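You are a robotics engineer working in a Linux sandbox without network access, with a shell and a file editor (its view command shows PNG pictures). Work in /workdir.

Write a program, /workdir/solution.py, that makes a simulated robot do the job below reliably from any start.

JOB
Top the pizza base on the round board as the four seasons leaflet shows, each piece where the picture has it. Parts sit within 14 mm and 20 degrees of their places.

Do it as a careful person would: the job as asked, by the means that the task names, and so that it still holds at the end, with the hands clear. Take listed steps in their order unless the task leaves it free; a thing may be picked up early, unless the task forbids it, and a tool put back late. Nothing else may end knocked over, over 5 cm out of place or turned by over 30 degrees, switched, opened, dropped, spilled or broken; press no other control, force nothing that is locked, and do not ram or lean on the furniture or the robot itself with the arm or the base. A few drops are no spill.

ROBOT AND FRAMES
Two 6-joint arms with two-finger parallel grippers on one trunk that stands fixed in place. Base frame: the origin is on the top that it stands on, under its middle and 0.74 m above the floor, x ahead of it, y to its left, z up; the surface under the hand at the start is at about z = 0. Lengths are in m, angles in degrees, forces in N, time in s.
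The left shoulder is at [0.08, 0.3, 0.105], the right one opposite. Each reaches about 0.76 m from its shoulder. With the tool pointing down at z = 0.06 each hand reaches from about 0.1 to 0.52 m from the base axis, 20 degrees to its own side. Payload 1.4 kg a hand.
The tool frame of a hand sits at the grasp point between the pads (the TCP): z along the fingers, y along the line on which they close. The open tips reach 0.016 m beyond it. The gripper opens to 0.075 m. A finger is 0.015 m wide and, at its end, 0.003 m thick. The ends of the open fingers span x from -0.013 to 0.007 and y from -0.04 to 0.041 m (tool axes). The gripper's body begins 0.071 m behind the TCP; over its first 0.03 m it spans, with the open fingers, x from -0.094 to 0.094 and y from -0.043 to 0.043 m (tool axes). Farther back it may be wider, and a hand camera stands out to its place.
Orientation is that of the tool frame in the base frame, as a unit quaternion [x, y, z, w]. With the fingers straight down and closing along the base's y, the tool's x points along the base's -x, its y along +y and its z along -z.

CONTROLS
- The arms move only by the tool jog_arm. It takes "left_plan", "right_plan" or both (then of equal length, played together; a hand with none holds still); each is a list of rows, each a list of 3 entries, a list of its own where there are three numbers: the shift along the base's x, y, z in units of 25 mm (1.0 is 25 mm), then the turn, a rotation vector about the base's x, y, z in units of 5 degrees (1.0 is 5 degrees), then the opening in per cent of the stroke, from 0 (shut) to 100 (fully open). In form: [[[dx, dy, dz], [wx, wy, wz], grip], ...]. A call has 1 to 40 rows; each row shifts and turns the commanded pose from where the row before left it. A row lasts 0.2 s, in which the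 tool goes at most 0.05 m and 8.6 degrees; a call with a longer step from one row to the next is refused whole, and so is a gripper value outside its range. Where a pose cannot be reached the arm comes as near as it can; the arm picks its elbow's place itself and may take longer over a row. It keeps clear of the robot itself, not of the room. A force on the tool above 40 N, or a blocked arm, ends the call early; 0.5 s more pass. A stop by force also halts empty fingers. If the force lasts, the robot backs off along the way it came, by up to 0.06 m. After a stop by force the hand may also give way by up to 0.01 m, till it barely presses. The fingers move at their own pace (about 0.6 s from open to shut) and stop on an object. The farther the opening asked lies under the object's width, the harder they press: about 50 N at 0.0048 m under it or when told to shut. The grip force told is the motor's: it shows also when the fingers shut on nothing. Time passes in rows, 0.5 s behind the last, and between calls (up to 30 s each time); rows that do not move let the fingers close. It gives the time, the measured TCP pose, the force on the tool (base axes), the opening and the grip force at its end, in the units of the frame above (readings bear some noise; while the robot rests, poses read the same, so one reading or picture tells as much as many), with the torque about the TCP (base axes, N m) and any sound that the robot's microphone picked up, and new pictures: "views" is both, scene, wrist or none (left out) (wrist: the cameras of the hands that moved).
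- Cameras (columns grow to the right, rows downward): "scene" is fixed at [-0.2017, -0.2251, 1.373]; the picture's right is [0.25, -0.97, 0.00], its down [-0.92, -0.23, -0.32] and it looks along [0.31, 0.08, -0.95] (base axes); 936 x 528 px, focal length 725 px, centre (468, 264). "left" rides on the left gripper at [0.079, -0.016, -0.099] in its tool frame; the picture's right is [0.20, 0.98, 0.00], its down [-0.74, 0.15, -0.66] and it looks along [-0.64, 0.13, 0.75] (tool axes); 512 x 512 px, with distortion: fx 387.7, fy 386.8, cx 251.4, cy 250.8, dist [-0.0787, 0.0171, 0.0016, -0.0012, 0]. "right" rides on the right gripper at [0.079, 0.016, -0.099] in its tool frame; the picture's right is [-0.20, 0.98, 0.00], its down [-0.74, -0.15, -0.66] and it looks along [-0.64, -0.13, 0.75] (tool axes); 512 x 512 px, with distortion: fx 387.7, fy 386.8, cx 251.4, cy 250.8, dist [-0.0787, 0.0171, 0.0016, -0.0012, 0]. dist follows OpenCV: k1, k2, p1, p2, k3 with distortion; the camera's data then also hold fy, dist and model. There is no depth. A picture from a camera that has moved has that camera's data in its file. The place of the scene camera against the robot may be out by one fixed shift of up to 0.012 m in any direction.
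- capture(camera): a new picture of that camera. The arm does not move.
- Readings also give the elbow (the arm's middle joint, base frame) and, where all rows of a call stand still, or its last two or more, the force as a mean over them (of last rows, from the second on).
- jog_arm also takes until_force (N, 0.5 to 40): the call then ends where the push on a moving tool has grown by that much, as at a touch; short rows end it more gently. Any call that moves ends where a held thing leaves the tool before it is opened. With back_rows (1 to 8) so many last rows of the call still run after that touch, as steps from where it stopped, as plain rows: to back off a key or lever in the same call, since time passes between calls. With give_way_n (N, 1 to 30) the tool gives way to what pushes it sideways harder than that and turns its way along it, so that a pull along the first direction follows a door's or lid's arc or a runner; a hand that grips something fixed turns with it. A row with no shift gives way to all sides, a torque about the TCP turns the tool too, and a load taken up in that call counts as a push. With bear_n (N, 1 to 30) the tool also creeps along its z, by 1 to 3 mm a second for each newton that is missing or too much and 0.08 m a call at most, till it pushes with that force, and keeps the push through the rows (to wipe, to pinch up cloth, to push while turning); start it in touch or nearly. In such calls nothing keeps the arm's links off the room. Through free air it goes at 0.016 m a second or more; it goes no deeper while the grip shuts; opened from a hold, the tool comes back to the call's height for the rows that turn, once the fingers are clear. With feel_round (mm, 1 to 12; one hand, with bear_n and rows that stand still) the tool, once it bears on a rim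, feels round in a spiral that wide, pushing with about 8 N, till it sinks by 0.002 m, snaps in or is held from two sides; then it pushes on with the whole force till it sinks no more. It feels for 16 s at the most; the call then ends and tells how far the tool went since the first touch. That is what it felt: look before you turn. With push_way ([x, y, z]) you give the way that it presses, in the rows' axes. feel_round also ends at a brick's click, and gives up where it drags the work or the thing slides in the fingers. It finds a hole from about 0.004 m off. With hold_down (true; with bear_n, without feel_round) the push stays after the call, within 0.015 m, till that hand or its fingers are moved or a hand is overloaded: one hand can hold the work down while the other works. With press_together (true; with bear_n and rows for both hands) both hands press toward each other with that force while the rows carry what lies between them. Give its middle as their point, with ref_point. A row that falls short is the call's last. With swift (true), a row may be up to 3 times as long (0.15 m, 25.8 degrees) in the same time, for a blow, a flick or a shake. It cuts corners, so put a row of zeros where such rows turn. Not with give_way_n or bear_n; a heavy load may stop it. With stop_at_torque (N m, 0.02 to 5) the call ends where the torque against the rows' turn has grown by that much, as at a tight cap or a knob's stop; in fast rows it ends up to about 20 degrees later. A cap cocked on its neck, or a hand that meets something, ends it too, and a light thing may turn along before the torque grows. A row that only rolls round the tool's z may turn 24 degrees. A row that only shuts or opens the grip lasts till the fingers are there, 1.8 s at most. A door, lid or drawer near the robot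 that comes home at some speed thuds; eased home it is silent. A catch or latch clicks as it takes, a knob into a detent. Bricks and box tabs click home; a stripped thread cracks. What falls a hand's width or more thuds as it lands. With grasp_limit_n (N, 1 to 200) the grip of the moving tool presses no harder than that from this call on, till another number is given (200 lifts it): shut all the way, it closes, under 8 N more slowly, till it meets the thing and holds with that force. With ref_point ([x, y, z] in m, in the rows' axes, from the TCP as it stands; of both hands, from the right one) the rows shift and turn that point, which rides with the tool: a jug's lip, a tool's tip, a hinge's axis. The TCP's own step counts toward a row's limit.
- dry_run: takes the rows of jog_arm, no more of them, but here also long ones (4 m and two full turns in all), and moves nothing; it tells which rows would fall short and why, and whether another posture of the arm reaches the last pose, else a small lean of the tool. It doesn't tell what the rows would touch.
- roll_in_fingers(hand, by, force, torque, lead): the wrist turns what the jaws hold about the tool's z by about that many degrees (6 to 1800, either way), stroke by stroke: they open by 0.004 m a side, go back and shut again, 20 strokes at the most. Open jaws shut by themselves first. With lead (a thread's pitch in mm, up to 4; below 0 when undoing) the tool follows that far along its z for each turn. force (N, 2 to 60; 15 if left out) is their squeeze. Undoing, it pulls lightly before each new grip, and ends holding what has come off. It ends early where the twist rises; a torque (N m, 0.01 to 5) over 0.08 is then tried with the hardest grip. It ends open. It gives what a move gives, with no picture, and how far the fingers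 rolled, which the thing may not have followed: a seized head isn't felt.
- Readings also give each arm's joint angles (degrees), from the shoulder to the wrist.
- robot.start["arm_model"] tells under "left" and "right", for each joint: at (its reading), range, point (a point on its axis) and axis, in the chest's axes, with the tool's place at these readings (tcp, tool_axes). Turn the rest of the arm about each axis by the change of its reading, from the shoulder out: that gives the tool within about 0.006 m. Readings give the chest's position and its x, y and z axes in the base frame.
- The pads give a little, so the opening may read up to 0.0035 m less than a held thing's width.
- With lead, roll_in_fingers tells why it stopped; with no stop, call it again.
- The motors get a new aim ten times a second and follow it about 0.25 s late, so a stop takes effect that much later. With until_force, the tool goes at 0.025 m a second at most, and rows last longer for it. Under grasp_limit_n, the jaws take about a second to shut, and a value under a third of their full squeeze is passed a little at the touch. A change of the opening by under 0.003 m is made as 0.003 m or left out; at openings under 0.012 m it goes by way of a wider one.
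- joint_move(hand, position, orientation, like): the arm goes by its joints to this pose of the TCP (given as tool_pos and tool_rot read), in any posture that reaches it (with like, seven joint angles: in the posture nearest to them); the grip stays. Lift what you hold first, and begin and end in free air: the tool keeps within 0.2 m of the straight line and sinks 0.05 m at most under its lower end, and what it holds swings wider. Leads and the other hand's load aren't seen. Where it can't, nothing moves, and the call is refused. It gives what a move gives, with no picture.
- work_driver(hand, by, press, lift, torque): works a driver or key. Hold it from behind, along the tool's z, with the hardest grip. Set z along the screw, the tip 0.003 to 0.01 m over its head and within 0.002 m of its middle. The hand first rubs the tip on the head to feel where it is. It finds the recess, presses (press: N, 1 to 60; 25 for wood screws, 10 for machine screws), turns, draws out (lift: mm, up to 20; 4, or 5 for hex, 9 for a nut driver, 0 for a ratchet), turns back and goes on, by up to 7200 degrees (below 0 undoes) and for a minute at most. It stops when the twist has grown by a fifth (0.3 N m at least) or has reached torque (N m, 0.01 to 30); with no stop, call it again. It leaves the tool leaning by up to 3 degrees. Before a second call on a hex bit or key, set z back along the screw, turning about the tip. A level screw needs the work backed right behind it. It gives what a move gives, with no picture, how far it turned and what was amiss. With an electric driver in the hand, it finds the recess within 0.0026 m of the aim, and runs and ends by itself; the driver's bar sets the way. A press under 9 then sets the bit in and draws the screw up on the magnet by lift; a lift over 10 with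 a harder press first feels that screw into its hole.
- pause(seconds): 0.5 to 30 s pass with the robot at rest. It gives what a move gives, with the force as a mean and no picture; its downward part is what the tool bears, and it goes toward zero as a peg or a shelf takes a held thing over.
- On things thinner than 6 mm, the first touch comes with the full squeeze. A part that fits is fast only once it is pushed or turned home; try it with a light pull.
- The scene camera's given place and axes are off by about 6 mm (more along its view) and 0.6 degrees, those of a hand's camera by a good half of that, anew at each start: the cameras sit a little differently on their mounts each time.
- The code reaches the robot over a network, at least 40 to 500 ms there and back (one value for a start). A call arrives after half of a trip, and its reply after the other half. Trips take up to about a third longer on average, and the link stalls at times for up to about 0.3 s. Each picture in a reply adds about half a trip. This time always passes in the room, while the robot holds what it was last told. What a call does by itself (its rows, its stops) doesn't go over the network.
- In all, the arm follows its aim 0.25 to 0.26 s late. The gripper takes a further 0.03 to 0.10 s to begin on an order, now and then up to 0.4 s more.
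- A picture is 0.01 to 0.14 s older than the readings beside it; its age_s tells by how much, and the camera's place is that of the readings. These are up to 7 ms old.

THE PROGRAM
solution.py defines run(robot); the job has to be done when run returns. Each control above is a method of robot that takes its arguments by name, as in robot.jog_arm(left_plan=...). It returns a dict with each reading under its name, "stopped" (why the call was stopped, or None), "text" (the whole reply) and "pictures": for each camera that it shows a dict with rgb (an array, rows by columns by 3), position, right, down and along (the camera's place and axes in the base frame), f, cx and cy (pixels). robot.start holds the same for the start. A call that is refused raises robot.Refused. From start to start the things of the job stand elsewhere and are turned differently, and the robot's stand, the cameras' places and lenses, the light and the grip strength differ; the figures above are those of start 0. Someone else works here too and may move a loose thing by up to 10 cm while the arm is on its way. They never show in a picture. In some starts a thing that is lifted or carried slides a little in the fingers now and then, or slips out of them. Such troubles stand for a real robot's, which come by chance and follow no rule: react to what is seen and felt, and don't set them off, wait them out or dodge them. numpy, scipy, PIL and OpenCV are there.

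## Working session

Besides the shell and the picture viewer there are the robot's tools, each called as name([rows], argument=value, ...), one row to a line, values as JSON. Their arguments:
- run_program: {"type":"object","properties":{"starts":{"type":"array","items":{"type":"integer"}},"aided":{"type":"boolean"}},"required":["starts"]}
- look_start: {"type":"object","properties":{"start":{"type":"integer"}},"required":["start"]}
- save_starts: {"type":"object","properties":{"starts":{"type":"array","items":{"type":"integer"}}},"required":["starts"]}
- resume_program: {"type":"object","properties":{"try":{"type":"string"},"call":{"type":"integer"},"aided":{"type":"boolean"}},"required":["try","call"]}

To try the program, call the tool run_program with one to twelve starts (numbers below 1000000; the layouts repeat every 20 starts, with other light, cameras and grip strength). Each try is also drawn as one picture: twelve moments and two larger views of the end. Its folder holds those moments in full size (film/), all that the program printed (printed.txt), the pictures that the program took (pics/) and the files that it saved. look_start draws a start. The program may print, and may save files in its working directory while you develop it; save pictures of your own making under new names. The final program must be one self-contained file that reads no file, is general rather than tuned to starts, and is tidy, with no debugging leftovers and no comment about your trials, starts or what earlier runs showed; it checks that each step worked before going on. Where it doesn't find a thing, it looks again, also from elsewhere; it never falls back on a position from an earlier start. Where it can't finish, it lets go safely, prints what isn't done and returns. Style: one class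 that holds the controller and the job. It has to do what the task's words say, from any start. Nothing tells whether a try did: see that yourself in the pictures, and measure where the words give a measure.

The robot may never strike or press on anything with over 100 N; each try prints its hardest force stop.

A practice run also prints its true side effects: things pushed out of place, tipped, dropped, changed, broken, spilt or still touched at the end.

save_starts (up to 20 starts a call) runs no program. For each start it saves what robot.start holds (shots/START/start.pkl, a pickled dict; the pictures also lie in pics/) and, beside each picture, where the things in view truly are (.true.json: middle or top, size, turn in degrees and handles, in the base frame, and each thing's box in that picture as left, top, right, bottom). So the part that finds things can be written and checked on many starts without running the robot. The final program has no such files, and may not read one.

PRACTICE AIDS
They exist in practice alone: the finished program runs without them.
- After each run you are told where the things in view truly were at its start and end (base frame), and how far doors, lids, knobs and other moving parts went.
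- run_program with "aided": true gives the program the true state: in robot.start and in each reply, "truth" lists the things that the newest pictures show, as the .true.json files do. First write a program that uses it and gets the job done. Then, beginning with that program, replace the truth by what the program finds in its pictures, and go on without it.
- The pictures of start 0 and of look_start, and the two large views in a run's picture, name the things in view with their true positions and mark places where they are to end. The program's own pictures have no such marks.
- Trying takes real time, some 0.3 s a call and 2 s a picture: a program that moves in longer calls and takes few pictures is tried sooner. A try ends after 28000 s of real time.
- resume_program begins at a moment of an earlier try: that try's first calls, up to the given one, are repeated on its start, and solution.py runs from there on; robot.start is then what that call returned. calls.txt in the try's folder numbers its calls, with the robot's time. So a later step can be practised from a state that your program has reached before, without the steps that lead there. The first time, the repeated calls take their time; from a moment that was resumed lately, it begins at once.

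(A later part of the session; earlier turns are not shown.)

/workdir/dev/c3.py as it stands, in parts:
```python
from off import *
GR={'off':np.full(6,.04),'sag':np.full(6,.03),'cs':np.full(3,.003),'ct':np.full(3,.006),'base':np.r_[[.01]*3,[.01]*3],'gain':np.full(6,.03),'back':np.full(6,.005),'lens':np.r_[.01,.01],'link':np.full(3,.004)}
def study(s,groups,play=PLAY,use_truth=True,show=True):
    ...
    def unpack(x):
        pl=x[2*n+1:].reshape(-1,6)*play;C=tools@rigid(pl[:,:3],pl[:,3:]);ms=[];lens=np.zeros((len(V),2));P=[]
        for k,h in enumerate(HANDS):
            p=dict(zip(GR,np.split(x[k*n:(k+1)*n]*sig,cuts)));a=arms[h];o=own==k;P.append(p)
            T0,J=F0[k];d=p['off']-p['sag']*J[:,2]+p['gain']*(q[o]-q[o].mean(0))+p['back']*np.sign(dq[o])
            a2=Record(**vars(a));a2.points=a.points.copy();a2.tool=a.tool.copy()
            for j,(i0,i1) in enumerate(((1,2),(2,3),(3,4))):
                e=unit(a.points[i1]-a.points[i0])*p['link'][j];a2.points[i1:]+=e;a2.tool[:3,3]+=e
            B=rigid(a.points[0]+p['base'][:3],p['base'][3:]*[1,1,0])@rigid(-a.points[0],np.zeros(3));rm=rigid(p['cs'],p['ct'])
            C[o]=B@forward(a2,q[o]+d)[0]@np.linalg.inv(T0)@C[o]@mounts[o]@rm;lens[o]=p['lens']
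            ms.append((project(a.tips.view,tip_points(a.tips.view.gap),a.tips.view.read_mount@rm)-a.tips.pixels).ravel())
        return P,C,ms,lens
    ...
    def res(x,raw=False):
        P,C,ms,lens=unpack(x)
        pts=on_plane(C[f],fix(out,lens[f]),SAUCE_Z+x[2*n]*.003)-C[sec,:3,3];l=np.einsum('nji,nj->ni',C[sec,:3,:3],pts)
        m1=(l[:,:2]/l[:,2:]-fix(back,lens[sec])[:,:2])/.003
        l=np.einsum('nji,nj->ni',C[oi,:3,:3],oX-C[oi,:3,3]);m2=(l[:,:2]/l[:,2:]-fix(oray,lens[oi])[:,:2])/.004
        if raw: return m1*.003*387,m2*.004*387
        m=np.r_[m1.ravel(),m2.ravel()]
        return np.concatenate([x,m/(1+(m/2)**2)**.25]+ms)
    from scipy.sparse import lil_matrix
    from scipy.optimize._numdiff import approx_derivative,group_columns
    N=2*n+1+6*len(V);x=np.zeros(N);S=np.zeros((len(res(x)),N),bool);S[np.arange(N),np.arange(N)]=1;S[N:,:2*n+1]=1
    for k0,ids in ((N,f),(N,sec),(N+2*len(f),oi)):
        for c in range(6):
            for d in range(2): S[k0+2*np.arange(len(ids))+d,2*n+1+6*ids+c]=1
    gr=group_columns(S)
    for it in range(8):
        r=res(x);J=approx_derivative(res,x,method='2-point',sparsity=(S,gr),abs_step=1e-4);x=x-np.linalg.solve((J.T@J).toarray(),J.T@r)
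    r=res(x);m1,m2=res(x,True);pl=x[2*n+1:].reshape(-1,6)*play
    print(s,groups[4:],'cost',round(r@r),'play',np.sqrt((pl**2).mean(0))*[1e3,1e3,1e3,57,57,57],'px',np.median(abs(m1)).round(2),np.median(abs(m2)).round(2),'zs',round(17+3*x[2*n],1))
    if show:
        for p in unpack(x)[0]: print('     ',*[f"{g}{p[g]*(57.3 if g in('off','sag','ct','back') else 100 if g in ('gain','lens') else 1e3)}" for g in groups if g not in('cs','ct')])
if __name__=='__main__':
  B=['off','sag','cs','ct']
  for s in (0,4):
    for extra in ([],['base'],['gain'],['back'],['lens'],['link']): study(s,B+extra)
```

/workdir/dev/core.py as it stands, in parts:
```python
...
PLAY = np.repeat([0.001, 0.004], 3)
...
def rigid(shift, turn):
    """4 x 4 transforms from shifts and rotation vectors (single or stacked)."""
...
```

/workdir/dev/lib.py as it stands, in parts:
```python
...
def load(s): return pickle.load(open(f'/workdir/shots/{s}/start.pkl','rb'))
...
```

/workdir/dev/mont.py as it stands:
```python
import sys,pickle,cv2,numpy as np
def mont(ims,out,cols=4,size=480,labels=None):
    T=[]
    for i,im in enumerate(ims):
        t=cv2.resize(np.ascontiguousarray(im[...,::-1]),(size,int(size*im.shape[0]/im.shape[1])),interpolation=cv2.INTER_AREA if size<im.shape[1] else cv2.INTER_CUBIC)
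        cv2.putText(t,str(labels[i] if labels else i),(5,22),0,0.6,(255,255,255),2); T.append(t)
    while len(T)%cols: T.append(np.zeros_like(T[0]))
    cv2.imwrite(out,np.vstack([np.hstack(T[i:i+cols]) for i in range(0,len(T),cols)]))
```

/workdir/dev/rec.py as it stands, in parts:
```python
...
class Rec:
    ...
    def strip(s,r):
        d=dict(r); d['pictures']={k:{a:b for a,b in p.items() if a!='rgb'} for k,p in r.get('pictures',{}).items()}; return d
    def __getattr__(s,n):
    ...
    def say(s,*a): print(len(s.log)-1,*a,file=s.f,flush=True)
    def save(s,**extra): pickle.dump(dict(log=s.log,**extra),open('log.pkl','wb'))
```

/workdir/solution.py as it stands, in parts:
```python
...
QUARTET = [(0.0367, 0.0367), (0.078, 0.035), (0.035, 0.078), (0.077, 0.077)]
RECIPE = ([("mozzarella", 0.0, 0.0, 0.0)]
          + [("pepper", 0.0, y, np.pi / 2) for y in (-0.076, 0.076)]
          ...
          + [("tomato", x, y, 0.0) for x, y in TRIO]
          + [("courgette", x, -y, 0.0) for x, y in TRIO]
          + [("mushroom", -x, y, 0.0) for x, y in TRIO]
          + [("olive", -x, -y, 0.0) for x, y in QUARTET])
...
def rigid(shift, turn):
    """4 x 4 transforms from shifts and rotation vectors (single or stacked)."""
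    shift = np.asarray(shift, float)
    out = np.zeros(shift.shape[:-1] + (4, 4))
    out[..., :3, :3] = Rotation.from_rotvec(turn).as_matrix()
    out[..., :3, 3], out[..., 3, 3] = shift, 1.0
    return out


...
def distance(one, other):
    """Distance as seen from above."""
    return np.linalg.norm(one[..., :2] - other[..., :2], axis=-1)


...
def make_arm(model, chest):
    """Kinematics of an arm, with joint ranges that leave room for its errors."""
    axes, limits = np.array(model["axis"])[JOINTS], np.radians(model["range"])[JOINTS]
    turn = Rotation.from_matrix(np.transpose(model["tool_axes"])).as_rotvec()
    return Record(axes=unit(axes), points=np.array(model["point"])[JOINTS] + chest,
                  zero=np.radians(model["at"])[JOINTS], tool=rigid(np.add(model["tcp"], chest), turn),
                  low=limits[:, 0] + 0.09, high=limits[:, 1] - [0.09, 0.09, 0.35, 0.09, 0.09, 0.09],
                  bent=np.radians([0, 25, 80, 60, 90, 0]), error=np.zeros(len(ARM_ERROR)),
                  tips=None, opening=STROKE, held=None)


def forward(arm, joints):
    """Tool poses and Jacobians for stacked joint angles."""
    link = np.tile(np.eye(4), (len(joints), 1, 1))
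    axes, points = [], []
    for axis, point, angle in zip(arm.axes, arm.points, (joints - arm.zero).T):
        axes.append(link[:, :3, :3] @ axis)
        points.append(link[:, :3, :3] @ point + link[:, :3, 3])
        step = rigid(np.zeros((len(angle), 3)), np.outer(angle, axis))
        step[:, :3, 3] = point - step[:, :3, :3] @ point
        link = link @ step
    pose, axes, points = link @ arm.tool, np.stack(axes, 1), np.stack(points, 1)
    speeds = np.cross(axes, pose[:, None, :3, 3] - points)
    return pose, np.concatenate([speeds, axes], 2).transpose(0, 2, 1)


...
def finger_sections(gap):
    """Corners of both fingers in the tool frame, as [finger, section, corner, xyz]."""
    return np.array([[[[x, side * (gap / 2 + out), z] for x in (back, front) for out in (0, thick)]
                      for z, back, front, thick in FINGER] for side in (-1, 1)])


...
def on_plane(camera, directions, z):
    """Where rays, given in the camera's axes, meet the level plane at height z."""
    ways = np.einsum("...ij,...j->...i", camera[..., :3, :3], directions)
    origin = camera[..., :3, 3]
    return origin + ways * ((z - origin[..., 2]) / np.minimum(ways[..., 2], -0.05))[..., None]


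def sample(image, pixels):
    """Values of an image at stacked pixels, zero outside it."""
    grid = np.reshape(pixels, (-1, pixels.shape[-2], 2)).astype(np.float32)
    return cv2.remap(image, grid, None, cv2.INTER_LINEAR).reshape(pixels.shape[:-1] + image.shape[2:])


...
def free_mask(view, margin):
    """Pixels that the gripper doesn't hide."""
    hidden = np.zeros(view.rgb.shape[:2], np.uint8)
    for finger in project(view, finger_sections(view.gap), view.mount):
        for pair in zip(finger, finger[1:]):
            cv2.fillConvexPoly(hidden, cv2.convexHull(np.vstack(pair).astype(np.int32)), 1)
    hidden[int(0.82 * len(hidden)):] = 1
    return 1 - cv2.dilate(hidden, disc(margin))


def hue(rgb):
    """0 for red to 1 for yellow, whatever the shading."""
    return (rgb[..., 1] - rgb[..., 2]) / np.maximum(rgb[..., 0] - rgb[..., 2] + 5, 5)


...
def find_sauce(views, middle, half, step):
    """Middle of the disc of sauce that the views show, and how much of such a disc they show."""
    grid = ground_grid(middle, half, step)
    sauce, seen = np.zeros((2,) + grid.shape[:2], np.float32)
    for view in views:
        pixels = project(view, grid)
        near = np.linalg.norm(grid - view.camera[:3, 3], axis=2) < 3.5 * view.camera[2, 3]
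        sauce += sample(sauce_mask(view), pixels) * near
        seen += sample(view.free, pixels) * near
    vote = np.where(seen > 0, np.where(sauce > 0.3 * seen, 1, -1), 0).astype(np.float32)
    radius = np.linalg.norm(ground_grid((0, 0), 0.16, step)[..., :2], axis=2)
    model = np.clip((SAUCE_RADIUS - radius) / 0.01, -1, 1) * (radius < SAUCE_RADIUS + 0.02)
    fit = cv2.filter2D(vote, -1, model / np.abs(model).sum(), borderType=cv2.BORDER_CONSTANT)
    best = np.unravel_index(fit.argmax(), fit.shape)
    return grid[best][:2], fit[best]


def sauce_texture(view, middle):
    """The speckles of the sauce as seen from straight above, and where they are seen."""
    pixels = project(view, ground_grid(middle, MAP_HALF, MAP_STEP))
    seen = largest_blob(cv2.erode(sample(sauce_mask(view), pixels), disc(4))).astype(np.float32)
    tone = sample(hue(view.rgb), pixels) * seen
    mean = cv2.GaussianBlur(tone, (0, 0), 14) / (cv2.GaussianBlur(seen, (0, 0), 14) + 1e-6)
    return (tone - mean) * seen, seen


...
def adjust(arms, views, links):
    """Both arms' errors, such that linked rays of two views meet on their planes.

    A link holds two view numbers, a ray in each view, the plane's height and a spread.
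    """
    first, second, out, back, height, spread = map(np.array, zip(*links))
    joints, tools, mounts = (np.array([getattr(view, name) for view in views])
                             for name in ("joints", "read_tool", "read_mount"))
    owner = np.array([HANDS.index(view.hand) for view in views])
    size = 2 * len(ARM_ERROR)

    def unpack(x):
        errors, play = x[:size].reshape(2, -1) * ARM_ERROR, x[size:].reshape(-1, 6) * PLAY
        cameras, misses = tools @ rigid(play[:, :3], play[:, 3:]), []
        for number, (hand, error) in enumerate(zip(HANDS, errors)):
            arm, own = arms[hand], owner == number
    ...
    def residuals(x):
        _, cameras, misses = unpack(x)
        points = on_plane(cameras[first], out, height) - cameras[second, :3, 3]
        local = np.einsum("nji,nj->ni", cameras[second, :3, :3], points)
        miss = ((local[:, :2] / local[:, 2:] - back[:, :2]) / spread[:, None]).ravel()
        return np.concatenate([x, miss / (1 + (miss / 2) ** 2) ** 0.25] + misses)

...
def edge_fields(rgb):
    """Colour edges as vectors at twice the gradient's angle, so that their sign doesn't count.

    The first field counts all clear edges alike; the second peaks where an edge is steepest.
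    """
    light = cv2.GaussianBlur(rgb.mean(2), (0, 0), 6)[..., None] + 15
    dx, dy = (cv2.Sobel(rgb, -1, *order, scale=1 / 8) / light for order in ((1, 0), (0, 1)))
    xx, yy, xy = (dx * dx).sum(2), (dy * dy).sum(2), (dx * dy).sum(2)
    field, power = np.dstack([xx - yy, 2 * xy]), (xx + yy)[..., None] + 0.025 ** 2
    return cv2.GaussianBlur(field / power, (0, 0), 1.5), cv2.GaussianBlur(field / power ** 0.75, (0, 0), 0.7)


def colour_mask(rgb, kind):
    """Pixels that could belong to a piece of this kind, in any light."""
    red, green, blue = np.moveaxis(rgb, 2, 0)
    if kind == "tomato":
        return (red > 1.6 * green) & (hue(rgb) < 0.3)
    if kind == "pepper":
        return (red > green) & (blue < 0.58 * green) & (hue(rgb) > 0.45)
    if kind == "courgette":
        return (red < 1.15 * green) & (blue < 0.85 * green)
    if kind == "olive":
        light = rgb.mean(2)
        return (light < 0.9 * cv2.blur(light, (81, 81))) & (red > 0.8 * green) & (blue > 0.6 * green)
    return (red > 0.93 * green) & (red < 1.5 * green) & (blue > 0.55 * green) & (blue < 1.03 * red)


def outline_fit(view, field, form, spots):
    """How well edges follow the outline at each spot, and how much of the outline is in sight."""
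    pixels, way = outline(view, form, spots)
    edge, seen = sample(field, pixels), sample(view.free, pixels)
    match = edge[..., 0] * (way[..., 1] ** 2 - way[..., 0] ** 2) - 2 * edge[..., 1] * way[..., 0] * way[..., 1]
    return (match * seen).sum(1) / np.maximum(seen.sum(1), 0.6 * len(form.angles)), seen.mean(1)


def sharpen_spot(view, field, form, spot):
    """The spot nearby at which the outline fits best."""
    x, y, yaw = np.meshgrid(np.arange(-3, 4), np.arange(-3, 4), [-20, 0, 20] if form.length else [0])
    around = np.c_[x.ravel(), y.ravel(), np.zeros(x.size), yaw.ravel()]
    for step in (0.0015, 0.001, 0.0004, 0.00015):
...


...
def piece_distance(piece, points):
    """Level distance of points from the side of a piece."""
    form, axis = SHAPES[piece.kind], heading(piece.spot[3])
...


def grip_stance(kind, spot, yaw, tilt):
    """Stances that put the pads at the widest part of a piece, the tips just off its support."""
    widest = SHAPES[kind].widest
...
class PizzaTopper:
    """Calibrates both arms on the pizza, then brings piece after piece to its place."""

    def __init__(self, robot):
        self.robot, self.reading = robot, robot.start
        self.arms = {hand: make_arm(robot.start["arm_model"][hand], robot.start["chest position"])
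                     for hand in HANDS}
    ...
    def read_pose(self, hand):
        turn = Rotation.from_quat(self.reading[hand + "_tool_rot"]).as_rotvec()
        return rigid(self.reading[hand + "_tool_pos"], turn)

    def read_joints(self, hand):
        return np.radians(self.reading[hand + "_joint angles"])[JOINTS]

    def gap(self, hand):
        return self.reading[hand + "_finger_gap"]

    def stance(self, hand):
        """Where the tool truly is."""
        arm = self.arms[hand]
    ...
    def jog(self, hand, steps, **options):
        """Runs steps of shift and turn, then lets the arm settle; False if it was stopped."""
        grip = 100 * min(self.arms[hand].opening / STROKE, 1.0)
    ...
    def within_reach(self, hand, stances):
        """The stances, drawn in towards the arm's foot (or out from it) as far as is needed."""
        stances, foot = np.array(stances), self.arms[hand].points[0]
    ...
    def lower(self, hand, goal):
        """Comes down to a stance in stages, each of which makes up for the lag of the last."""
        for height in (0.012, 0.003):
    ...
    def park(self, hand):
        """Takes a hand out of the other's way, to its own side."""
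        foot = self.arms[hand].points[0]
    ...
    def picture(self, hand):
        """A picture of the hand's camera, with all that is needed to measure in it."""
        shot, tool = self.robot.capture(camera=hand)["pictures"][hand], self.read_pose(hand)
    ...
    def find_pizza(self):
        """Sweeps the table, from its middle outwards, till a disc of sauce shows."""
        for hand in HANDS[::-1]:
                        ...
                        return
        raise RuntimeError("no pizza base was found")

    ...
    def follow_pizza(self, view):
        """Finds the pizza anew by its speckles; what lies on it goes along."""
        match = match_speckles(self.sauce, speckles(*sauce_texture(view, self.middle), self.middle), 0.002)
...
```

```bash
cd /workdir/dev && python - <<'E'
s=open('c3.py').read()
s=s.replace("'link':np.full(3,.004)}","'link':np.full(3,.004),'trunk':np.r_[[.02]*3,[.04]*3]}")
s=s.replace("C[o]=B@forward","B=rigid(P[0]['trunk'][:3],P[0]['trunk'][3:])@B\n            C[o]=B@forward")
s=s.replace("return np.concatenate([x,m/(1+(m/2)**2)**.25]+ms)","return np.concatenate([x,m]+ms)")
s=s.replace("r=res(x);J=approx_derivative(res,x,method='2-point',sparsity=(S,gr),abs_step=1e-4);x=x-np.linalg.solve((J.T@J).toarray(),J.T@r)",
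"r=res(x);w=1/np.sqrt(1+(r/(2 if it>1 else 30))**2);w[:N]=1;J=approx_derivative(res,x,method='2-point',sparsity=(S,gr),abs_step=1e-4).multiply(w[:,None]).tocsr();H=(J.T@J).toarray();x=x-np.linalg.solve(H,J.T@(r*w))")
s=s.replace("'cost',round(r@r)","'cost',round((r*w)@(r*w)),'ev',round((r*w)@(r*w)+np.linalg.slogdet(H)[1])")
s=s[:s.index("if __name__")]+'''if __name__=='__main__':
  B=['off','sag','cs','ct']
  for s in (0,13,18,4):
    for extra in (['base'],['trunk'],['trunk','base']): study(s,B+extra,PLAY/2,show=len(extra)==1)
'''
s=s.replace("for g in groups if g not in('cs','ct')","for g in groups if g not in('cs','ct') and p[g].any()")
open('c3.py','w').write(s)
E
time python c3.py
```

```text
0 ['base'] cost 1408 ev 2227 play [0.16 0.34 0.15 0.04 0.04 0.05] px 0.31 0.39 zs 16.8
      off[-0.47  0.22 -0.98 -2.9  -1.07  1.52] sag[0.   0.61 0.26 0.68 1.59 0.03] base[-16.29   0.64  -4.4   10.7   -9.15   0.  ]
      off[ 0.25 -0.43  1.01 -0.42  0.87  3.09] sag[ 0.    1.26 -0.19  0.6   1.4  -0.02] base[  1.44  -2.19  -3.22  -2.9  -14.73   0.  ]
0 ['trunk'] cost 1433 ev 2250 play [0.19 0.35 0.15 0.05 0.04 0.05] px 0.31 0.44 zs 17.6
      off[ 1.14  0.4  -0.54 -3.15 -0.95  1.41] sag[ 0.    1.39 -0.08  1.01  2.34  0.02] trunk[ -6.    -2.7   -4.44  -0.39 -15.51  29.58]
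      off[-1.6  -0.32  0.78 -0.27  0.96  3.  ] sag[ 0.    1.26 -0.09  0.28  1.49 -0.01]
0 ['trunk', 'base'] cost 1403 ev 2237 play [0.15 0.34 0.14 0.04 0.04 0.05] px 0.31 0.38 zs 16.8
13 ['base'] cost 1237 ev 2056 play [0.21 0.45 0.16 0.05 0.03 0.06] px 0.26 0.49 zs 18.0
      off[-0.1   0.08  0.16  0.96 -0.98  1.63] sag[0.   0.9  0.13 1.9  1.17 0.01] base[  3.78   3.34  -4.58   7.24 -18.25   0.  ]
      off[ 0.1   0.26  0.38 -0.71  0.42  1.99] sag[ 0.    0.56 -0.36  0.88  0.42  0.04] base[ -2.36  -0.1   -3.26  -0.83 -16.1    0.  ]
13 ['trunk'] cost 1262 ev 2080 play [0.25 0.46 0.19 0.05 0.04 0.06] px 0.25 0.55 zs 18.5
      off[-0.8   0.28  0.43  0.85 -0.84  1.46] sag[ 0.    1.2  -0.27  2.19  1.64  0.  ] trunk[  2.35   2.05  -5.4    0.6  -20.84  -9.32]
      off[ 0.46  0.54 -0.06 -0.45  0.49  1.74] sag[ 0.    0.59 -0.    0.33  0.54  0.04]
13 ['trunk', 'base'] cost 1231 ev 2065 play [0.21 0.45 0.16 0.05 0.03 0.06] px 0.26 0.5 zs 18.0
18 ['base'] cost 1412 ev 2215 play [0.18 0.45 0.19 0.05 0.03 0.06] px 0.3 0.46 zs 17.0
      off[-0.39 -0.13  1.   -1.47 -1.39 -0.71] sag[ 0.    1.69 -0.05  1.22 -0.15  0.01] base[ -2.18   1.34  -2.79   1.44 -23.15   0.  ]
      off[-0.02 -0.02  0.31 -0.25  0.04  0.32] sag[ 0.    1.32 -1.23  1.43  1.17  0.01] base[ -1.53   0.98  -4.96  -5.39 -16.68   0.  ]
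18 ['trunk'] cost 1409 ev 2211 play [0.18 0.45 0.19 0.05 0.03 0.06] px 0.3 0.5 zs 17.3
      off[-0.4  -0.15  0.9  -1.36 -1.37 -0.75] sag[ 0.    1.7  -0.09  1.13 -0.15  0.01] trunk[ -0.44   1.    -4.89   0.65 -22.82   0.39]
      off[-0.07  0.48  0.39 -0.5   0.05  0.25] sag[ 0.    1.42 -1.06  1.31  1.51  0.  ]
18 ['trunk', 'base'] cost 1404 ev 2222 play [0.18 0.45 0.19 0.05 0.03 0.06] px 0.3 0.47 zs 17.1
4 ['base'] cost 1344 ev 2147 play [0.28 0.46 0.17 0.04 0.04 0.08] px 0.3 0.51 zs 17.2
      off[-1.31  0.08  0.22  2.66 -3.63  0.18] sag[ 0.    1.26  0.    1.89  0.32 -0.02] base[ 11.5    2.93  -6.05   4.33 -17.82   0.  ]
      off[-0.13 -0.67  0.74 -3.42  0.34 -3.2 ] sag[ 0.    1.35 -0.54  0.53  1.39 -0.01] base[-12.03   3.75  -2.03  -4.94 -10.2    0.  ]
4 ['trunk'] cost 1358 ev 2158 play [0.31 0.47 0.18 0.04 0.04 0.08] px 0.29 0.58 zs 17.8
      off[-3.42  0.34  0.37  2.33 -3.57  0.37] sag[ 0.    1.09  0.14  2.15  0.6  -0.03] trunk[  0.77   5.46  -4.79   1.59 -17.57 -37.6 ]
      off[ 2.02 -0.39  0.45 -3.23  0.31 -3.14] sag[ 0.    1.62 -0.28 -0.1   1.57 -0.01]
4 ['trunk', 'base'] cost 1339 ev 2157 play [0.28 0.46 0.17 0.04 0.04 0.08] px 0.3 0.52 zs 17.2
real	1m15.687s
user	1m14.868s
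sys	0m0.202s
```

```bash
cd /workdir/dev && cat > core.py <<'E'
"""Tops a pizza base with the four seasons pattern, guided by the two hand cameras.

The arms' readings are off by millimetres and degrees, so the program first works out each arm's
errors from overlapping pictures. It then keeps a list of the pieces that it has seen and carries
one at a time, in the leaflet's order, till a piece has been seen sitting on every place.

A stance is (x, y, z, yaw, tilt) of a tool; a spot is (x, y, z, yaw) of a piece's underside.
"""
from itertools import combinations, product
from types import SimpleNamespace as Record

import cv2
import numpy as np
from scipy.optimize import least_squares, linear_sum_assignment
from scipy.spatial.transform import Rotation

# The leaflet's steps in their order: for each kind, x, y and yaw from the middle of the pizza.
TRIO = [(0.0424, 0.0424), (0.093, 0.046), (0.046, 0.093)]
QUARTET = [(0.0367, 0.0367), (0.078, 0.035), (0.035, 0.078), (0.077, 0.077)]
RECIPE = {"mozzarella": [(0.0, 0.0, 0.0)],
          "pepper": [(0.076, 0.0, 0.0), (0.0, -0.076, np.pi / 2),
                     (-0.076, 0.0, 0.0), (0.0, 0.076, np.pi / 2)],
          "tomato": [(x, y, 0.0) for x, y in TRIO],
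          "courgette": [(x, -y, 0.0) for x, y in TRIO],
          "mushroom": [(-x, y, 0.0) for x, y in TRIO],
          "olive": [(-x, -y, 0.0) for x, y in QUARTET]}
NEAR_ENOUGH, STRAIGHT_ENOUGH = 0.006, np.radians(9)

TRAY_Z, SAUCE_Z, CRUST_Z, CARRY_Z = 0.004, 0.017, 0.028, 0.052
SAUCE_RADIUS, PIZZA_RADIUS, BOARD_RADIUS = 0.128, 0.148, 0.165

HANDS = ("right", "left")
JOINTS = [0, 1, 3, 4, 5, 6]
STROKE, GRIP_FORCE, TOUCH_FORCE = 0.075, 3.0, 8.0
TILTS = np.radians([0, 5, 10, 15, 20, 25])
# A finger in cross-sections from the tip back: tool z, least and greatest tool x, thickness.
FINGER = np.array([[0.016, -0.007, 0.003, 0.003], [0.000, -0.013, 0.004, 0.006],
                   [-0.012, -0.022, 0.004, 0.009], [-0.036, -0.060, 0.004, 0.018],
                   [-0.052, -0.090, 0.004, 0.024], [-0.064, -0.090, 0.004, 0.024]])
BODY = np.array([[x, y, -0.071] for x in (-0.094, 0.05, 0.094) for y in (-0.043, 0.0, 0.043)])

# The errors of an arm, and their likely sizes.
OFFSETS, SAG, FOOT, MOUNT = (slice(first, first + 6) for first in range(0, 24, 6))
ARM_ERROR = np.r_[0.012, 0.015, 0.02, 0.04, 0.04, 0.04, [0.025] * 6,
                  0.01, 0.004, 0.005, 0.008, 0.02, 0.0, [0.003] * 3, [0.006] * 3]
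# Likely size of what these leave unexplained in one picture: shift and turn of the tool.
PLAY = np.repeat([0.0005, 0.002], 3)

# Looks at the pizza: aim short of its middle, height, turn towards the arm's own side, tilt.
PIZZA_LOOKS = [(0.00, 0.10, -70, 15), (0.02, 0.08, -30, 5), (0.06, 0.16, 0, 20), (0.02, 0.08, 0, 25),
               (0.10, 0.10, 0, 28), (0.04, 0.09, 30, 0), (0.00, 0.10, 70, 15)]
# Looks beside the board: x and outward y from the pizza's middle, height, turn, tilt.
TRAY_LOOKS = [(0.00, 0.17, 0.12, 60, 20), (-0.10, 0.22, 0.12, 10, 10), (0.04, 0.25, 0.10, -10, 20),
              (0.04, 0.40, 0.11, 0, 15), (-0.03, 0.33, 0.09, -40, 5), (-0.10, 0.40, 0.14, 0, 5),
              (-0.13, 0.31, 0.09, 0, 15)]
MAP_STEP, MAP_HALF = 0.0007, 0.16
CLOSE_SIGHT, FAR_SIGHT = 0.21, 0.34


# ------------------------------------------------------------------ geometry

def rigid(shift, turn):
    """4 x 4 transforms from shifts and rotation vectors (single or stacked)."""
    shift = np.asarray(shift, float)
    out = np.zeros(shift.shape[:-1] + (4, 4))
    out[..., :3, :3] = Rotation.from_rotvec(turn).as_matrix()
    out[..., :3, 3], out[..., 3, 3] = shift, 1.0
    return out


def apply(transform, points):
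    return points @ np.swapaxes(transform[..., :3, :3], -1, -2) + transform[..., None, :3, 3]


def difference(start, end):
    """Shifts and rotation vectors, in base axes, that lead from poses to others."""
    turn = end[:, :3, :3] @ np.swapaxes(start[:, :3, :3], 1, 2)
    return np.hstack([end[:, :3, 3] - start[:, :3, 3], Rotation.from_matrix(turn).as_rotvec()])


def unit(vectors):
    return vectors / (np.linalg.norm(vectors, axis=-1, keepdims=True) + 1e-12)


def heading(angle):
    return np.stack([np.cos(angle), np.sin(angle)], -1)


def bearing(way):
    return np.arctan2(way[..., 1], way[..., 0])


def distance(one, other):
    """Distance as seen from above."""
    return np.linalg.norm(one[..., :2] - other[..., :2], axis=-1)


def wrap(angle, period=2 * np.pi):
    return (angle + period / 2) % period - period / 2


def at_height(places, z):
    return np.c_[places, np.full(len(places), z)]


def raised(stance, height):
    return stance + np.array([0, 0, height, 0, 0])


def tool_poses(stances):
    """Poses for stances: the fingers point down and lean by tilt towards yaw."""
    turns = Rotation.from_euler("ZY", np.c_[stances[:, 3], np.pi - stances[:, 4]])
    return rigid(stances[:, :3], turns.as_rotvec())


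def stance_of(pose):
    yaw = np.arctan2(-pose[0, 1], pose[1, 1])
    return np.r_[pose[:3, 3], yaw, np.arctan2(pose[:2, 2] @ heading(yaw), -pose[2, 2])]


def finger_sections(gap):
    """Corners of both fingers in the tool frame, as [finger, section, corner, xyz]."""
    return np.array([[[[x, side * (gap / 2 + out), z] for x in (back, front) for out in (0, thick)]
                      for z, back, front, thick in FINGER] for side in (-1, 1)])


def tip_points(gap):
    return np.array([[0.003, side * (gap / 2 + 0.001), 0.016] for side in (-1, 1)])


# ------------------------------------------------------------------ kinematics

def make_arm(model, chest):
    """An arm's chain of joints, with ranges that leave room for its errors, and its state."""
    limits = np.radians(model["range"])[JOINTS]
    turn = Rotation.from_matrix(np.transpose(model["tool_axes"])).as_rotvec()
    chain = Record(axes=unit(np.array(model["axis"])[JOINTS]), points=np.array(model["point"])[JOINTS] + chest,
                   zero=np.radians(model["at"])[JOINTS], tool=rigid(np.add(model["tcp"], chest), turn))
    return Record(chain=chain, foot=chain.points[0, :2], error=np.zeros(len(ARM_ERROR)),
                  low=limits[:, 0] + 0.07, high=limits[:, 1] - [0.07, 0.07, 0.35, 0.07, 0.07, 0.07],
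                  tips=None, opening=STROKE, held=None)


def true_chain(chain, error):
    """The chain as it stands with these errors of its foot and its joints."""
    foot = rigid(error[FOOT][:3], error[FOOT][3:])
    foot[:3, 3] += chain.points[0] - foot[:3, :3] @ chain.points[0]
    return Record(axes=chain.axes @ foot[:3, :3].T, points=apply(foot, chain.points),
                  zero=chain.zero - error[OFFSETS], tool=foot @ chain.tool)


def forward(chain, joints):
    """Tool poses and Jacobians for stacked joint angles."""
    link = np.tile(np.eye(4), (len(joints), 1, 1))
    axes, points = [], []
    for axis, point, angle in zip(chain.axes, chain.points, (joints - chain.zero).T):
        axes.append(link[:, :3, :3] @ axis)
        points.append(link[:, :3, :3] @ point + link[:, :3, 3])
        step = rigid(np.zeros((len(angle), 3)), np.outer(angle, axis))
        step[:, :3, 3] = point - step[:, :3, :3] @ point
        link = link @ step
    poses, axes, points = link @ chain.tool, np.stack(axes, 1), np.stack(points, 1)
    speeds = np.cross(axes, poses[:, None, :3, 3] - points)
    return poses, np.concatenate([speeds, axes], 2).transpose(0, 2, 1)


def inverse(arm, poses):
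    """Joint readings for stacked true tool poses, and whether each pose is reached."""
    chain, weight = true_chain(arm.chain, arm.error), np.repeat([1.0, 0.2], 3)
    joints = np.tile(np.radians([0, 25, 80, 60, 90, 0]), (len(poses), 1))
    joints[:, 0] = bearing(poses[:, :2, 3] - arm.foot) * np.sign(chain.axes[0, 2])
    for _ in range(20):
        reached, jacobian = forward(chain, joints)
        miss, jacobian = difference(reached, poses) * weight, jacobian * weight[:, None]
        if np.abs(miss).max() < 5e-5:
            break
        back = jacobian.transpose(0, 2, 1)
        step = np.linalg.solve(back @ jacobian + 1e-4 * np.eye(6), back @ miss[..., None])[..., 0]
        step /= np.maximum(1.0, np.abs(step).max(1, keepdims=True) / 0.5)
        joints = np.clip(joints + step, arm.low, arm.high)
    return joints, np.linalg.norm(miss, axis=1) < 3e-4


def correction(chain, error, joints):
    """Transforms that turn tool poses as read, at these joint readings, into true ones."""
    read, jacobian = forward(chain, joints)
    true = forward(true_chain(chain, error), joints - error[SAG] * jacobian[:, 2])[0]
    return true @ np.linalg.inv(read)


def remount(error):
    return rigid(error[MOUNT][:3], error[MOUNT][3:])


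# ------------------------------------------------------------------ pictures

def project(view, points, camera=None):
    """Pixels of points; far outside the picture for points that the lens can't see."""
    local = apply(np.linalg.inv(view.camera if camera is None else camera), points)
    x, y = np.moveaxis(local[..., :2] / np.maximum(local[..., 2:], 1e-3), -1, 0)
    k1, k2, p1, p2 = view.dist[:4]
    r2 = np.minimum(x * x + y * y, 2.0)
    gain = 1 + k1 * r2 + k2 * r2 * r2 + 2 * p1 * y + 2 * p2 * x
    bent = np.stack([x * gain + p2 * r2, y * gain + p1 * r2], -1)
    return np.where(local[..., 2:] > 1e-3, bent * np.diag(view.lens)[:2] + view.lens[:2, 2], -1e3)


def rays(view, pixels):
    flat = cv2.undistortPoints(np.reshape(pixels, (-1, 1, 2)).astype(float), view.lens, view.dist)
    return at_height(flat[:, 0], 1.0)


def on_plane(camera, directions, z):
    """Where rays, given in the camera's axes, meet the level plane at height z."""
    ways = np.einsum("...ij,...j->...i", camera[..., :3, :3], directions)
    origin = camera[..., :3, 3]
    return origin + ways * ((z - origin[..., 2]) / np.minimum(ways[..., 2], -0.05))[..., None]


def sample(image, pixels):
    """Values of an image at stacked pixels, zero outside it."""
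    grid = np.reshape(pixels, (-1, pixels.shape[-2], 2)).astype(np.float32)
    return cv2.remap(image, grid, None, cv2.INTER_LINEAR).reshape(pixels.shape[:-1] + image.shape[2:])


def smooth(image, width):
    return cv2.GaussianBlur(image, (0, 0), width)


def disc(radius):
    return cv2.getStructuringElement(cv2.MORPH_ELLIPSE, (2 * radius + 1,) * 2)


def largest_blob(mask):
    count, labels, stats, _ = cv2.connectedComponentsWithStats(mask.astype(np.uint8))
    return labels == (1 + stats[1:, 4].argmax() if count > 1 else -1)


def hue(rgb):
    """0 for red to 1 for yellow, whatever the shading."""
    return (rgb[..., 1] - rgb[..., 2]) / np.maximum(rgb[..., 0] - rgb[..., 2] + 5, 5)


def free_mask(view, margin):
    """Pixels that the gripper doesn't hide."""
    hidden = np.zeros(view.rgb.shape[:2], np.uint8)
    for finger in project(view, finger_sections(view.gap), view.mount):
        for pair in zip(finger, finger[1:]):
            cv2.fillConvexPoly(hidden, cv2.convexHull(np.vstack(pair).astype(np.int32)), 1)
    hidden[int(0.82 * len(hidden)):] = 1
    return 1 - cv2.dilate(hidden, disc(margin))


def find_tips(views):
    """Pixels of both open fingertips: the ends of what stays dark before the sauce."""
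    colour = np.max([view.rgb[..., 0] - view.rgb[..., 2] for view in views], 0)
    view, found = views[0], []
    for tip in tip_points(view.gap):
        guess, root = project(view, np.array([tip, tip - [0, 0, 0.01]]), view.mount)
        left, top = guess.astype(int) - 40
        patch = colour[top:top + 80, left:left + 80]
        dark, bright = np.percentile(patch, [8, 70])
        if bright < dark + 30:
            return None
        pixels = np.argwhere(largest_blob(patch < 0.6 * dark + 0.4 * bright))[:, ::-1] + [left, top]
        reach = pixels @ unit(guess - root)
        found.append(pixels[reach > reach.max() - 1.5].mean(0))
        if distance(found[-1], guess) > 32:
            return None
    return Record(view=view, pixels=np.array(found))


# ------------------------------------------------------------------ the sauce

def sauce_mask(view):
    red = (view.rgb[..., 0] > 1.45 * view.rgb[..., 1]) & (view.rgb[..., 0] > 50)
    mask = (red & (hue(view.rgb) < 0.5)).astype(np.uint8) & view.free
    return cv2.morphologyEx(mask, cv2.MORPH_CLOSE, disc(2))


def ground_grid(middle, half, step):
    line = np.arange(-half, half + step / 2, step)
    x, y = np.meshgrid(middle[0] + line, middle[1] + line)
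    return np.dstack([x, y, np.full_like(x, SAUCE_Z)])


def find_sauce(views, middle, half, step):
    """Middle of the disc of sauce that the views show, and how much of such a disc they show."""
    grid = ground_grid(middle, half, step)
    sauce, seen = np.zeros((2,) + grid.shape[:2], np.float32)
    for view in views:
        pixels = project(view, grid)
        steep = distance(grid, view.camera[:3, 3]) < 3.3 * view.camera[2, 3]
        sauce += sample(sauce_mask(view), pixels) * steep
        seen += sample(view.free, pixels) * steep
    vote = np.where(seen > 0, np.where(sauce > 0.3 * seen, 1, -1), 0).astype(np.float32)
    radius = distance(ground_grid((0, 0), MAP_HALF, step), np.zeros(2))
    model = np.clip((SAUCE_RADIUS - radius) / 0.01, -1, 1) * (radius < PIZZA_RADIUS)
    fit = cv2.filter2D(vote, -1, model / np.abs(model).sum(), borderType=cv2.BORDER_CONSTANT)
    best = np.unravel_index(fit.argmax(), fit.shape)
    return grid[best][:2], fit[best]


def sauce_texture(view, middle):
    """The speckles of the sauce as seen from straight above, and where they are seen."""
    pixels = project(view, ground_grid(middle, MAP_HALF, MAP_STEP))
    seen = largest_blob(cv2.erode(sample(sauce_mask(view), pixels), disc(4))).astype(np.float32)
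    tone = sample(hue(view.rgb), pixels) * seen
    return (tone - smooth(tone, 14) / (smooth(seen, 14) + 1e-6)) * seen, seen


def speckles(texture, seen, middle):
    """Features of a sauce texture: their places and their descriptors."""
    image = np.clip(128 + 600 * texture, 0, 255).astype(np.uint8)
    mask = cv2.erode((seen > 0).astype(np.uint8), disc(3))
    keys, codes = cv2.SIFT_create(contrastThreshold=0.02).detectAndCompute(image, mask)
    places = np.reshape([key.pt for key in keys], (-1, 2)) * MAP_STEP - MAP_HALF + middle
    return Record(places=places, codes=codes)


def match_speckles(one, other, tolerance):
    """Places of the speckles that two sets share, and the plane motion from one to the other."""
    if min(len(one.places), len(other.places)) < 12:
        return None
    pairs = np.array([(best.queryIdx, best.trainIdx) for best, second in
                      cv2.BFMatcher().knnMatch(one.codes, other.codes, 2)
                      if best.distance < 0.75 * second.distance])
    if len(pairs) < 12:
        return None
    first, second = one.places[pairs[:, 0]], other.places[pairs[:, 1]]
    motion, good = cv2.estimateAffinePartial2D(first, second, ransacReprojThreshold=tolerance)
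    good = good[:, 0] > 0
    if good.sum() < 12 or abs(np.hypot(*motion[:, 0]) - 1) > 0.3:
        return None
    return Record(places=(first[good], second[good]), motion=motion)


# ------------------------------------------------------------------ the pieces

def shape(foot, radius, widest, top, height, length=0.0):
    """A piece as a profile of (radius, height), turned about the vertical and drawn out by length."""
    rising, falling = np.sin(np.linspace(0, np.pi / 2, 7)), np.cos(np.linspace(0, np.pi / 2, 7))
    profile = np.vstack([np.c_[foot + (radius - foot) * rising, widest * (1 - falling)],
                         np.c_[top + (radius - top) * falling, widest + (height - widest) * rising]])
    angles, along = np.arange(32) * np.pi / 16, np.zeros(32)
    if length:
        side, end = np.linspace(-1, 1, 10), np.radians([-40, -15, -5, 5, 15, 40])
        angles = np.r_[[np.pi / 2] * 10, [-np.pi / 2] * 10, end, end + np.pi]
        along = np.r_[side, side, [1] * 6, [-1] * 6] * length / 2
    return Record(profile=profile, radius=radius, widest=widest, height=height, length=length,
                  angles=angles, along=along)


SHAPES = {"mozzarella": shape(0.008, 0.018, 0.010, 0.005, 0.025),
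          "pepper": shape(0.0044, 0.0066, 0.006, 0.0035, 0.012, length=0.066),
          "tomato": shape(0.014, 0.016, 0.006, 0.001, 0.020),
          "courgette": shape(0.015, 0.0155, 0.007, 0.015, 0.015),
          "mushroom": shape(0.012, 0.0167, 0.008, 0.002, 0.018),
          "olive": shape(0.005, 0.0103, 0.010, 0.001, 0.021)}


def room_beside(piece, points):
    """Level distance of points from the side of a piece."""
    form, axis = SHAPES[piece.kind], heading(piece.spot[3])
    along = np.clip((points[..., :2] - piece.spot[:2]) @ axis, -form.length / 2, form.length / 2)
    return distance(points, piece.spot[:2] + along[..., None] * axis) - form.radius


def overlaps(piece, kind, spot, margin):
    """Whether another piece, at this spot, would come nearer to the piece than margin."""
    form = SHAPES[kind]
    spine = spot[:2] + np.linspace(-0.5, 0.5, 9)[:, None] * form.length * heading(spot[3])
    return room_beside(piece, spine).min() < form.radius + margin


def grip_stance(kind, spot, yaw, tilt):
    """Stances that put the pads at the widest part of a piece, the tips just off its support."""
    widest = SHAPES[kind].widest
    z = max(0.0025, widest - 0.006) + 0.016 * np.cos(tilt) + 0.003 * np.sin(tilt)
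    ahead = (z - widest) * np.tan(tilt) + 0.002 / np.cos(tilt)
    yaw, tilt, z, ahead = np.broadcast_arrays(yaw, tilt, z, ahead)
    place = spot[:2] - heading(yaw) * ahead[..., None]
    return np.concatenate([place, np.stack([spot[2] + z, yaw, tilt], -1)], -1)


def outline(view, form, spots):
    """Pixels and directions of the outlines that a piece would have at these spots."""
    sight = unit(spots[:, :3] + [0, 0, form.height / 2] - view.camera[:3, 3])[:, None]
    axis = at_height(heading(spots[:, 3]), 0.0)[:, None]
    across = unit(np.cross(sight, axis))
    normal = np.cross(across, sight) * np.cos(form.angles)[:, None] + across * np.sin(form.angles)[:, None]
    level = np.linalg.norm(normal[..., :2], axis=2, keepdims=True) + 1e-9
    ring = form.profile[np.argmax(level * form.profile[:, 0] + normal[..., 2:] * form.profile[:, 1], 2)]
    points = np.concatenate([normal[..., :2] / level * ring[..., :1], ring[..., 1:]], 2)
    points += spots[:, None, :3] + axis * form.along[:, None]
    pixels = project(view, points)
    return pixels, unit(project(view, points + 0.001 * np.cross(normal, sight)) - pixels)


def edge_fields(rgb):
    """Colour edges as vectors at twice the gradient's angle, so that their sign doesn't count.

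    The first field counts all clear edges alike; the second peaks where an edge is steepest.
    """
    light = smooth(rgb.mean(2), 6)[..., None] + 15
    dx, dy = (cv2.Sobel(rgb, -1, *order, scale=1 / 8) / light for order in ((1, 0), (0, 1)))
    xx, yy, xy = (dx * dx).sum(2), (dy * dy).sum(2), (dx * dy).sum(2)
    field, power = np.dstack([xx - yy, 2 * xy]), (xx + yy)[..., None] + 0.025 ** 2
    return smooth(field / power, 1.5), smooth(field / power ** 0.75, 0.7)


def outline_fit(view, field, form, spots):
    """How well edges follow the outline at each spot, and how much of the outline is in sight."""
    pixels, way = outline(view, form, spots)
    edge, seen = sample(field, pixels), sample(view.free, pixels)
    match = edge[..., 0] * (way[..., 1] ** 2 - way[..., 0] ** 2) - 2 * edge[..., 1] * way.prod(2)
    return (match * seen).sum(1) / np.maximum(seen.sum(1), 0.6 * len(form.angles)), seen.mean(1)


def colour_mask(rgb, kind):
    """Pixels that could belong to a piece of this kind, in any light."""
    red, green, blue = np.moveaxis(rgb, 2, 0)
    if kind == "tomato":
        return (red > 1.6 * green) & (hue(rgb) < 0.3)
    if kind == "pepper":
        return (red > green) & (blue < 0.58 * green) & (hue(rgb) > 0.45)
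    if kind == "courgette":
        return (red < 1.15 * green) & (blue < 0.85 * green)
    if kind == "olive":
        light = rgb.max(2)
        return (light < 0.9 * cv2.blur(light, (81, 81))) & (red > 0.8 * green) & (blue > 0.4 * red)
    return (red > 0.93 * green) & (red < 1.5 * green) & (blue > 0.55 * green) & (blue < 1.03 * red)


def spots_at(view, form, pixels, floor, field):
    """Spots of pieces whose middles show at these pixels; a long one lies along the edges there."""
    sights = rays(view, pixels)
    z = floor(on_plane(view.camera, sights, SAUCE_Z + form.height / 2))
    middles = on_plane(view.camera, sights, z + form.height / 2)
    spots = np.c_[middles[:, :2], z, np.zeros(len(z))]
    if form.length:
        beside = pixels + heading(bearing(-sample(smooth(field, 12), pixels)) / 2)
        spots[:, 3] = bearing(on_plane(view.camera, rays(view, beside), middles[:, 2]) - middles)
    return spots[np.linalg.norm(middles - view.camera[:3, 3], axis=1) < FAR_SIGHT]


def sharpen_spot(view, field, form, spot):
    """The spot nearby at which the outline fits best."""
    span, turns = (8, [-20, 0, 20]) if form.length else (3, [0])
    along, across, yaw = (grid.reshape(-1, 1) for grid in
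                          np.meshgrid(np.arange(-span, span + 1), np.arange(-3, 4), turns))
    for step in (0.0012, 0.0012, 0.0006, 0.0002):
        shifts = along * heading(spot[3]) + across * heading(spot[3] + np.pi / 2)
        spots = spot + step * np.hstack([shifts, 0 * yaw, yaw])
        spot = spots[outline_fit(view, field, form, spots)[0].argmax()]
    return spot


def find_pieces(view, floor):
    """The pieces in a view, sure ones and doubtful ones; floor gives the support's height."""
    clear, steep = edge_fields(view.rgb)
    found = []
    for kind, form in SHAPES.items():
        colour = colour_mask(view.rgb, kind).astype(np.float32) * view.free
        pixels = 4.0 * np.argwhere(cv2.blur(colour, (11, 11))[::4, ::4] > 0.6)[:, ::-1]
        spots = spots_at(view, form, pixels, floor, steep) if len(pixels) else []
        fits = outline_fit(view, clear, form, spots)[0] if len(spots) else np.zeros(1)
        while fits.max() > 0.28:
            spot = spots[fits.argmax()]
            fits[distance(spots, spot) < form.radius + form.length / 3] = 0
            spot = sharpen_spot(view, steep, form, spot)
            fit, share = (value[0] for value in outline_fit(view, clear, form, spot[None]))
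            rim = outline(view, form, spot[None])[0]
            inside = rim.mean(1) + (rim - rim.mean(1)) * np.reshape([0.3, 0.7], (2, 1, 1))
            tint = sample(colour, inside).sum() / max(sample(view.free, inside).sum(), 1)
            if fit > 0.42 and share > 0.6 and tint > 0.55:
                found.append(Record(kind=kind, spot=spot, score=fit + 0.3 * tint,
                                    sure=fit > 0.6 and share > 0.75 and tint > 0.7,
                                    range=np.linalg.norm(spot[:3] - view.camera[:3, 3])))
    distinct = []
    for piece in sorted(found, key=lambda piece: -piece.score):
        if all(room_beside(other, piece.spot) > 0.005 for other in distinct):
            distinct.append(piece)
    return distinct


def in_plain_sight(view, piece):
    rim = outline(view, SHAPES[piece.kind], piece.spot[None])[0]
    close = np.linalg.norm(piece.spot[:3] - view.camera[:3, 3]) < CLOSE_SIGHT
    return close and sample(view.free, rim).mean() > 0.9


# ------------------------------------------------------------------ calibration

def link(views, pair, places, z):
    """Two view numbers, a ray in each to a point that both show, and that point's height."""
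    out, back = (rays(views[number], project(views[number], np.array([[*place[:2], z]])))[0]
                 for number, place in zip(pair, places))
    return (*pair, out, back, z)


def sauce_links(views, middle):
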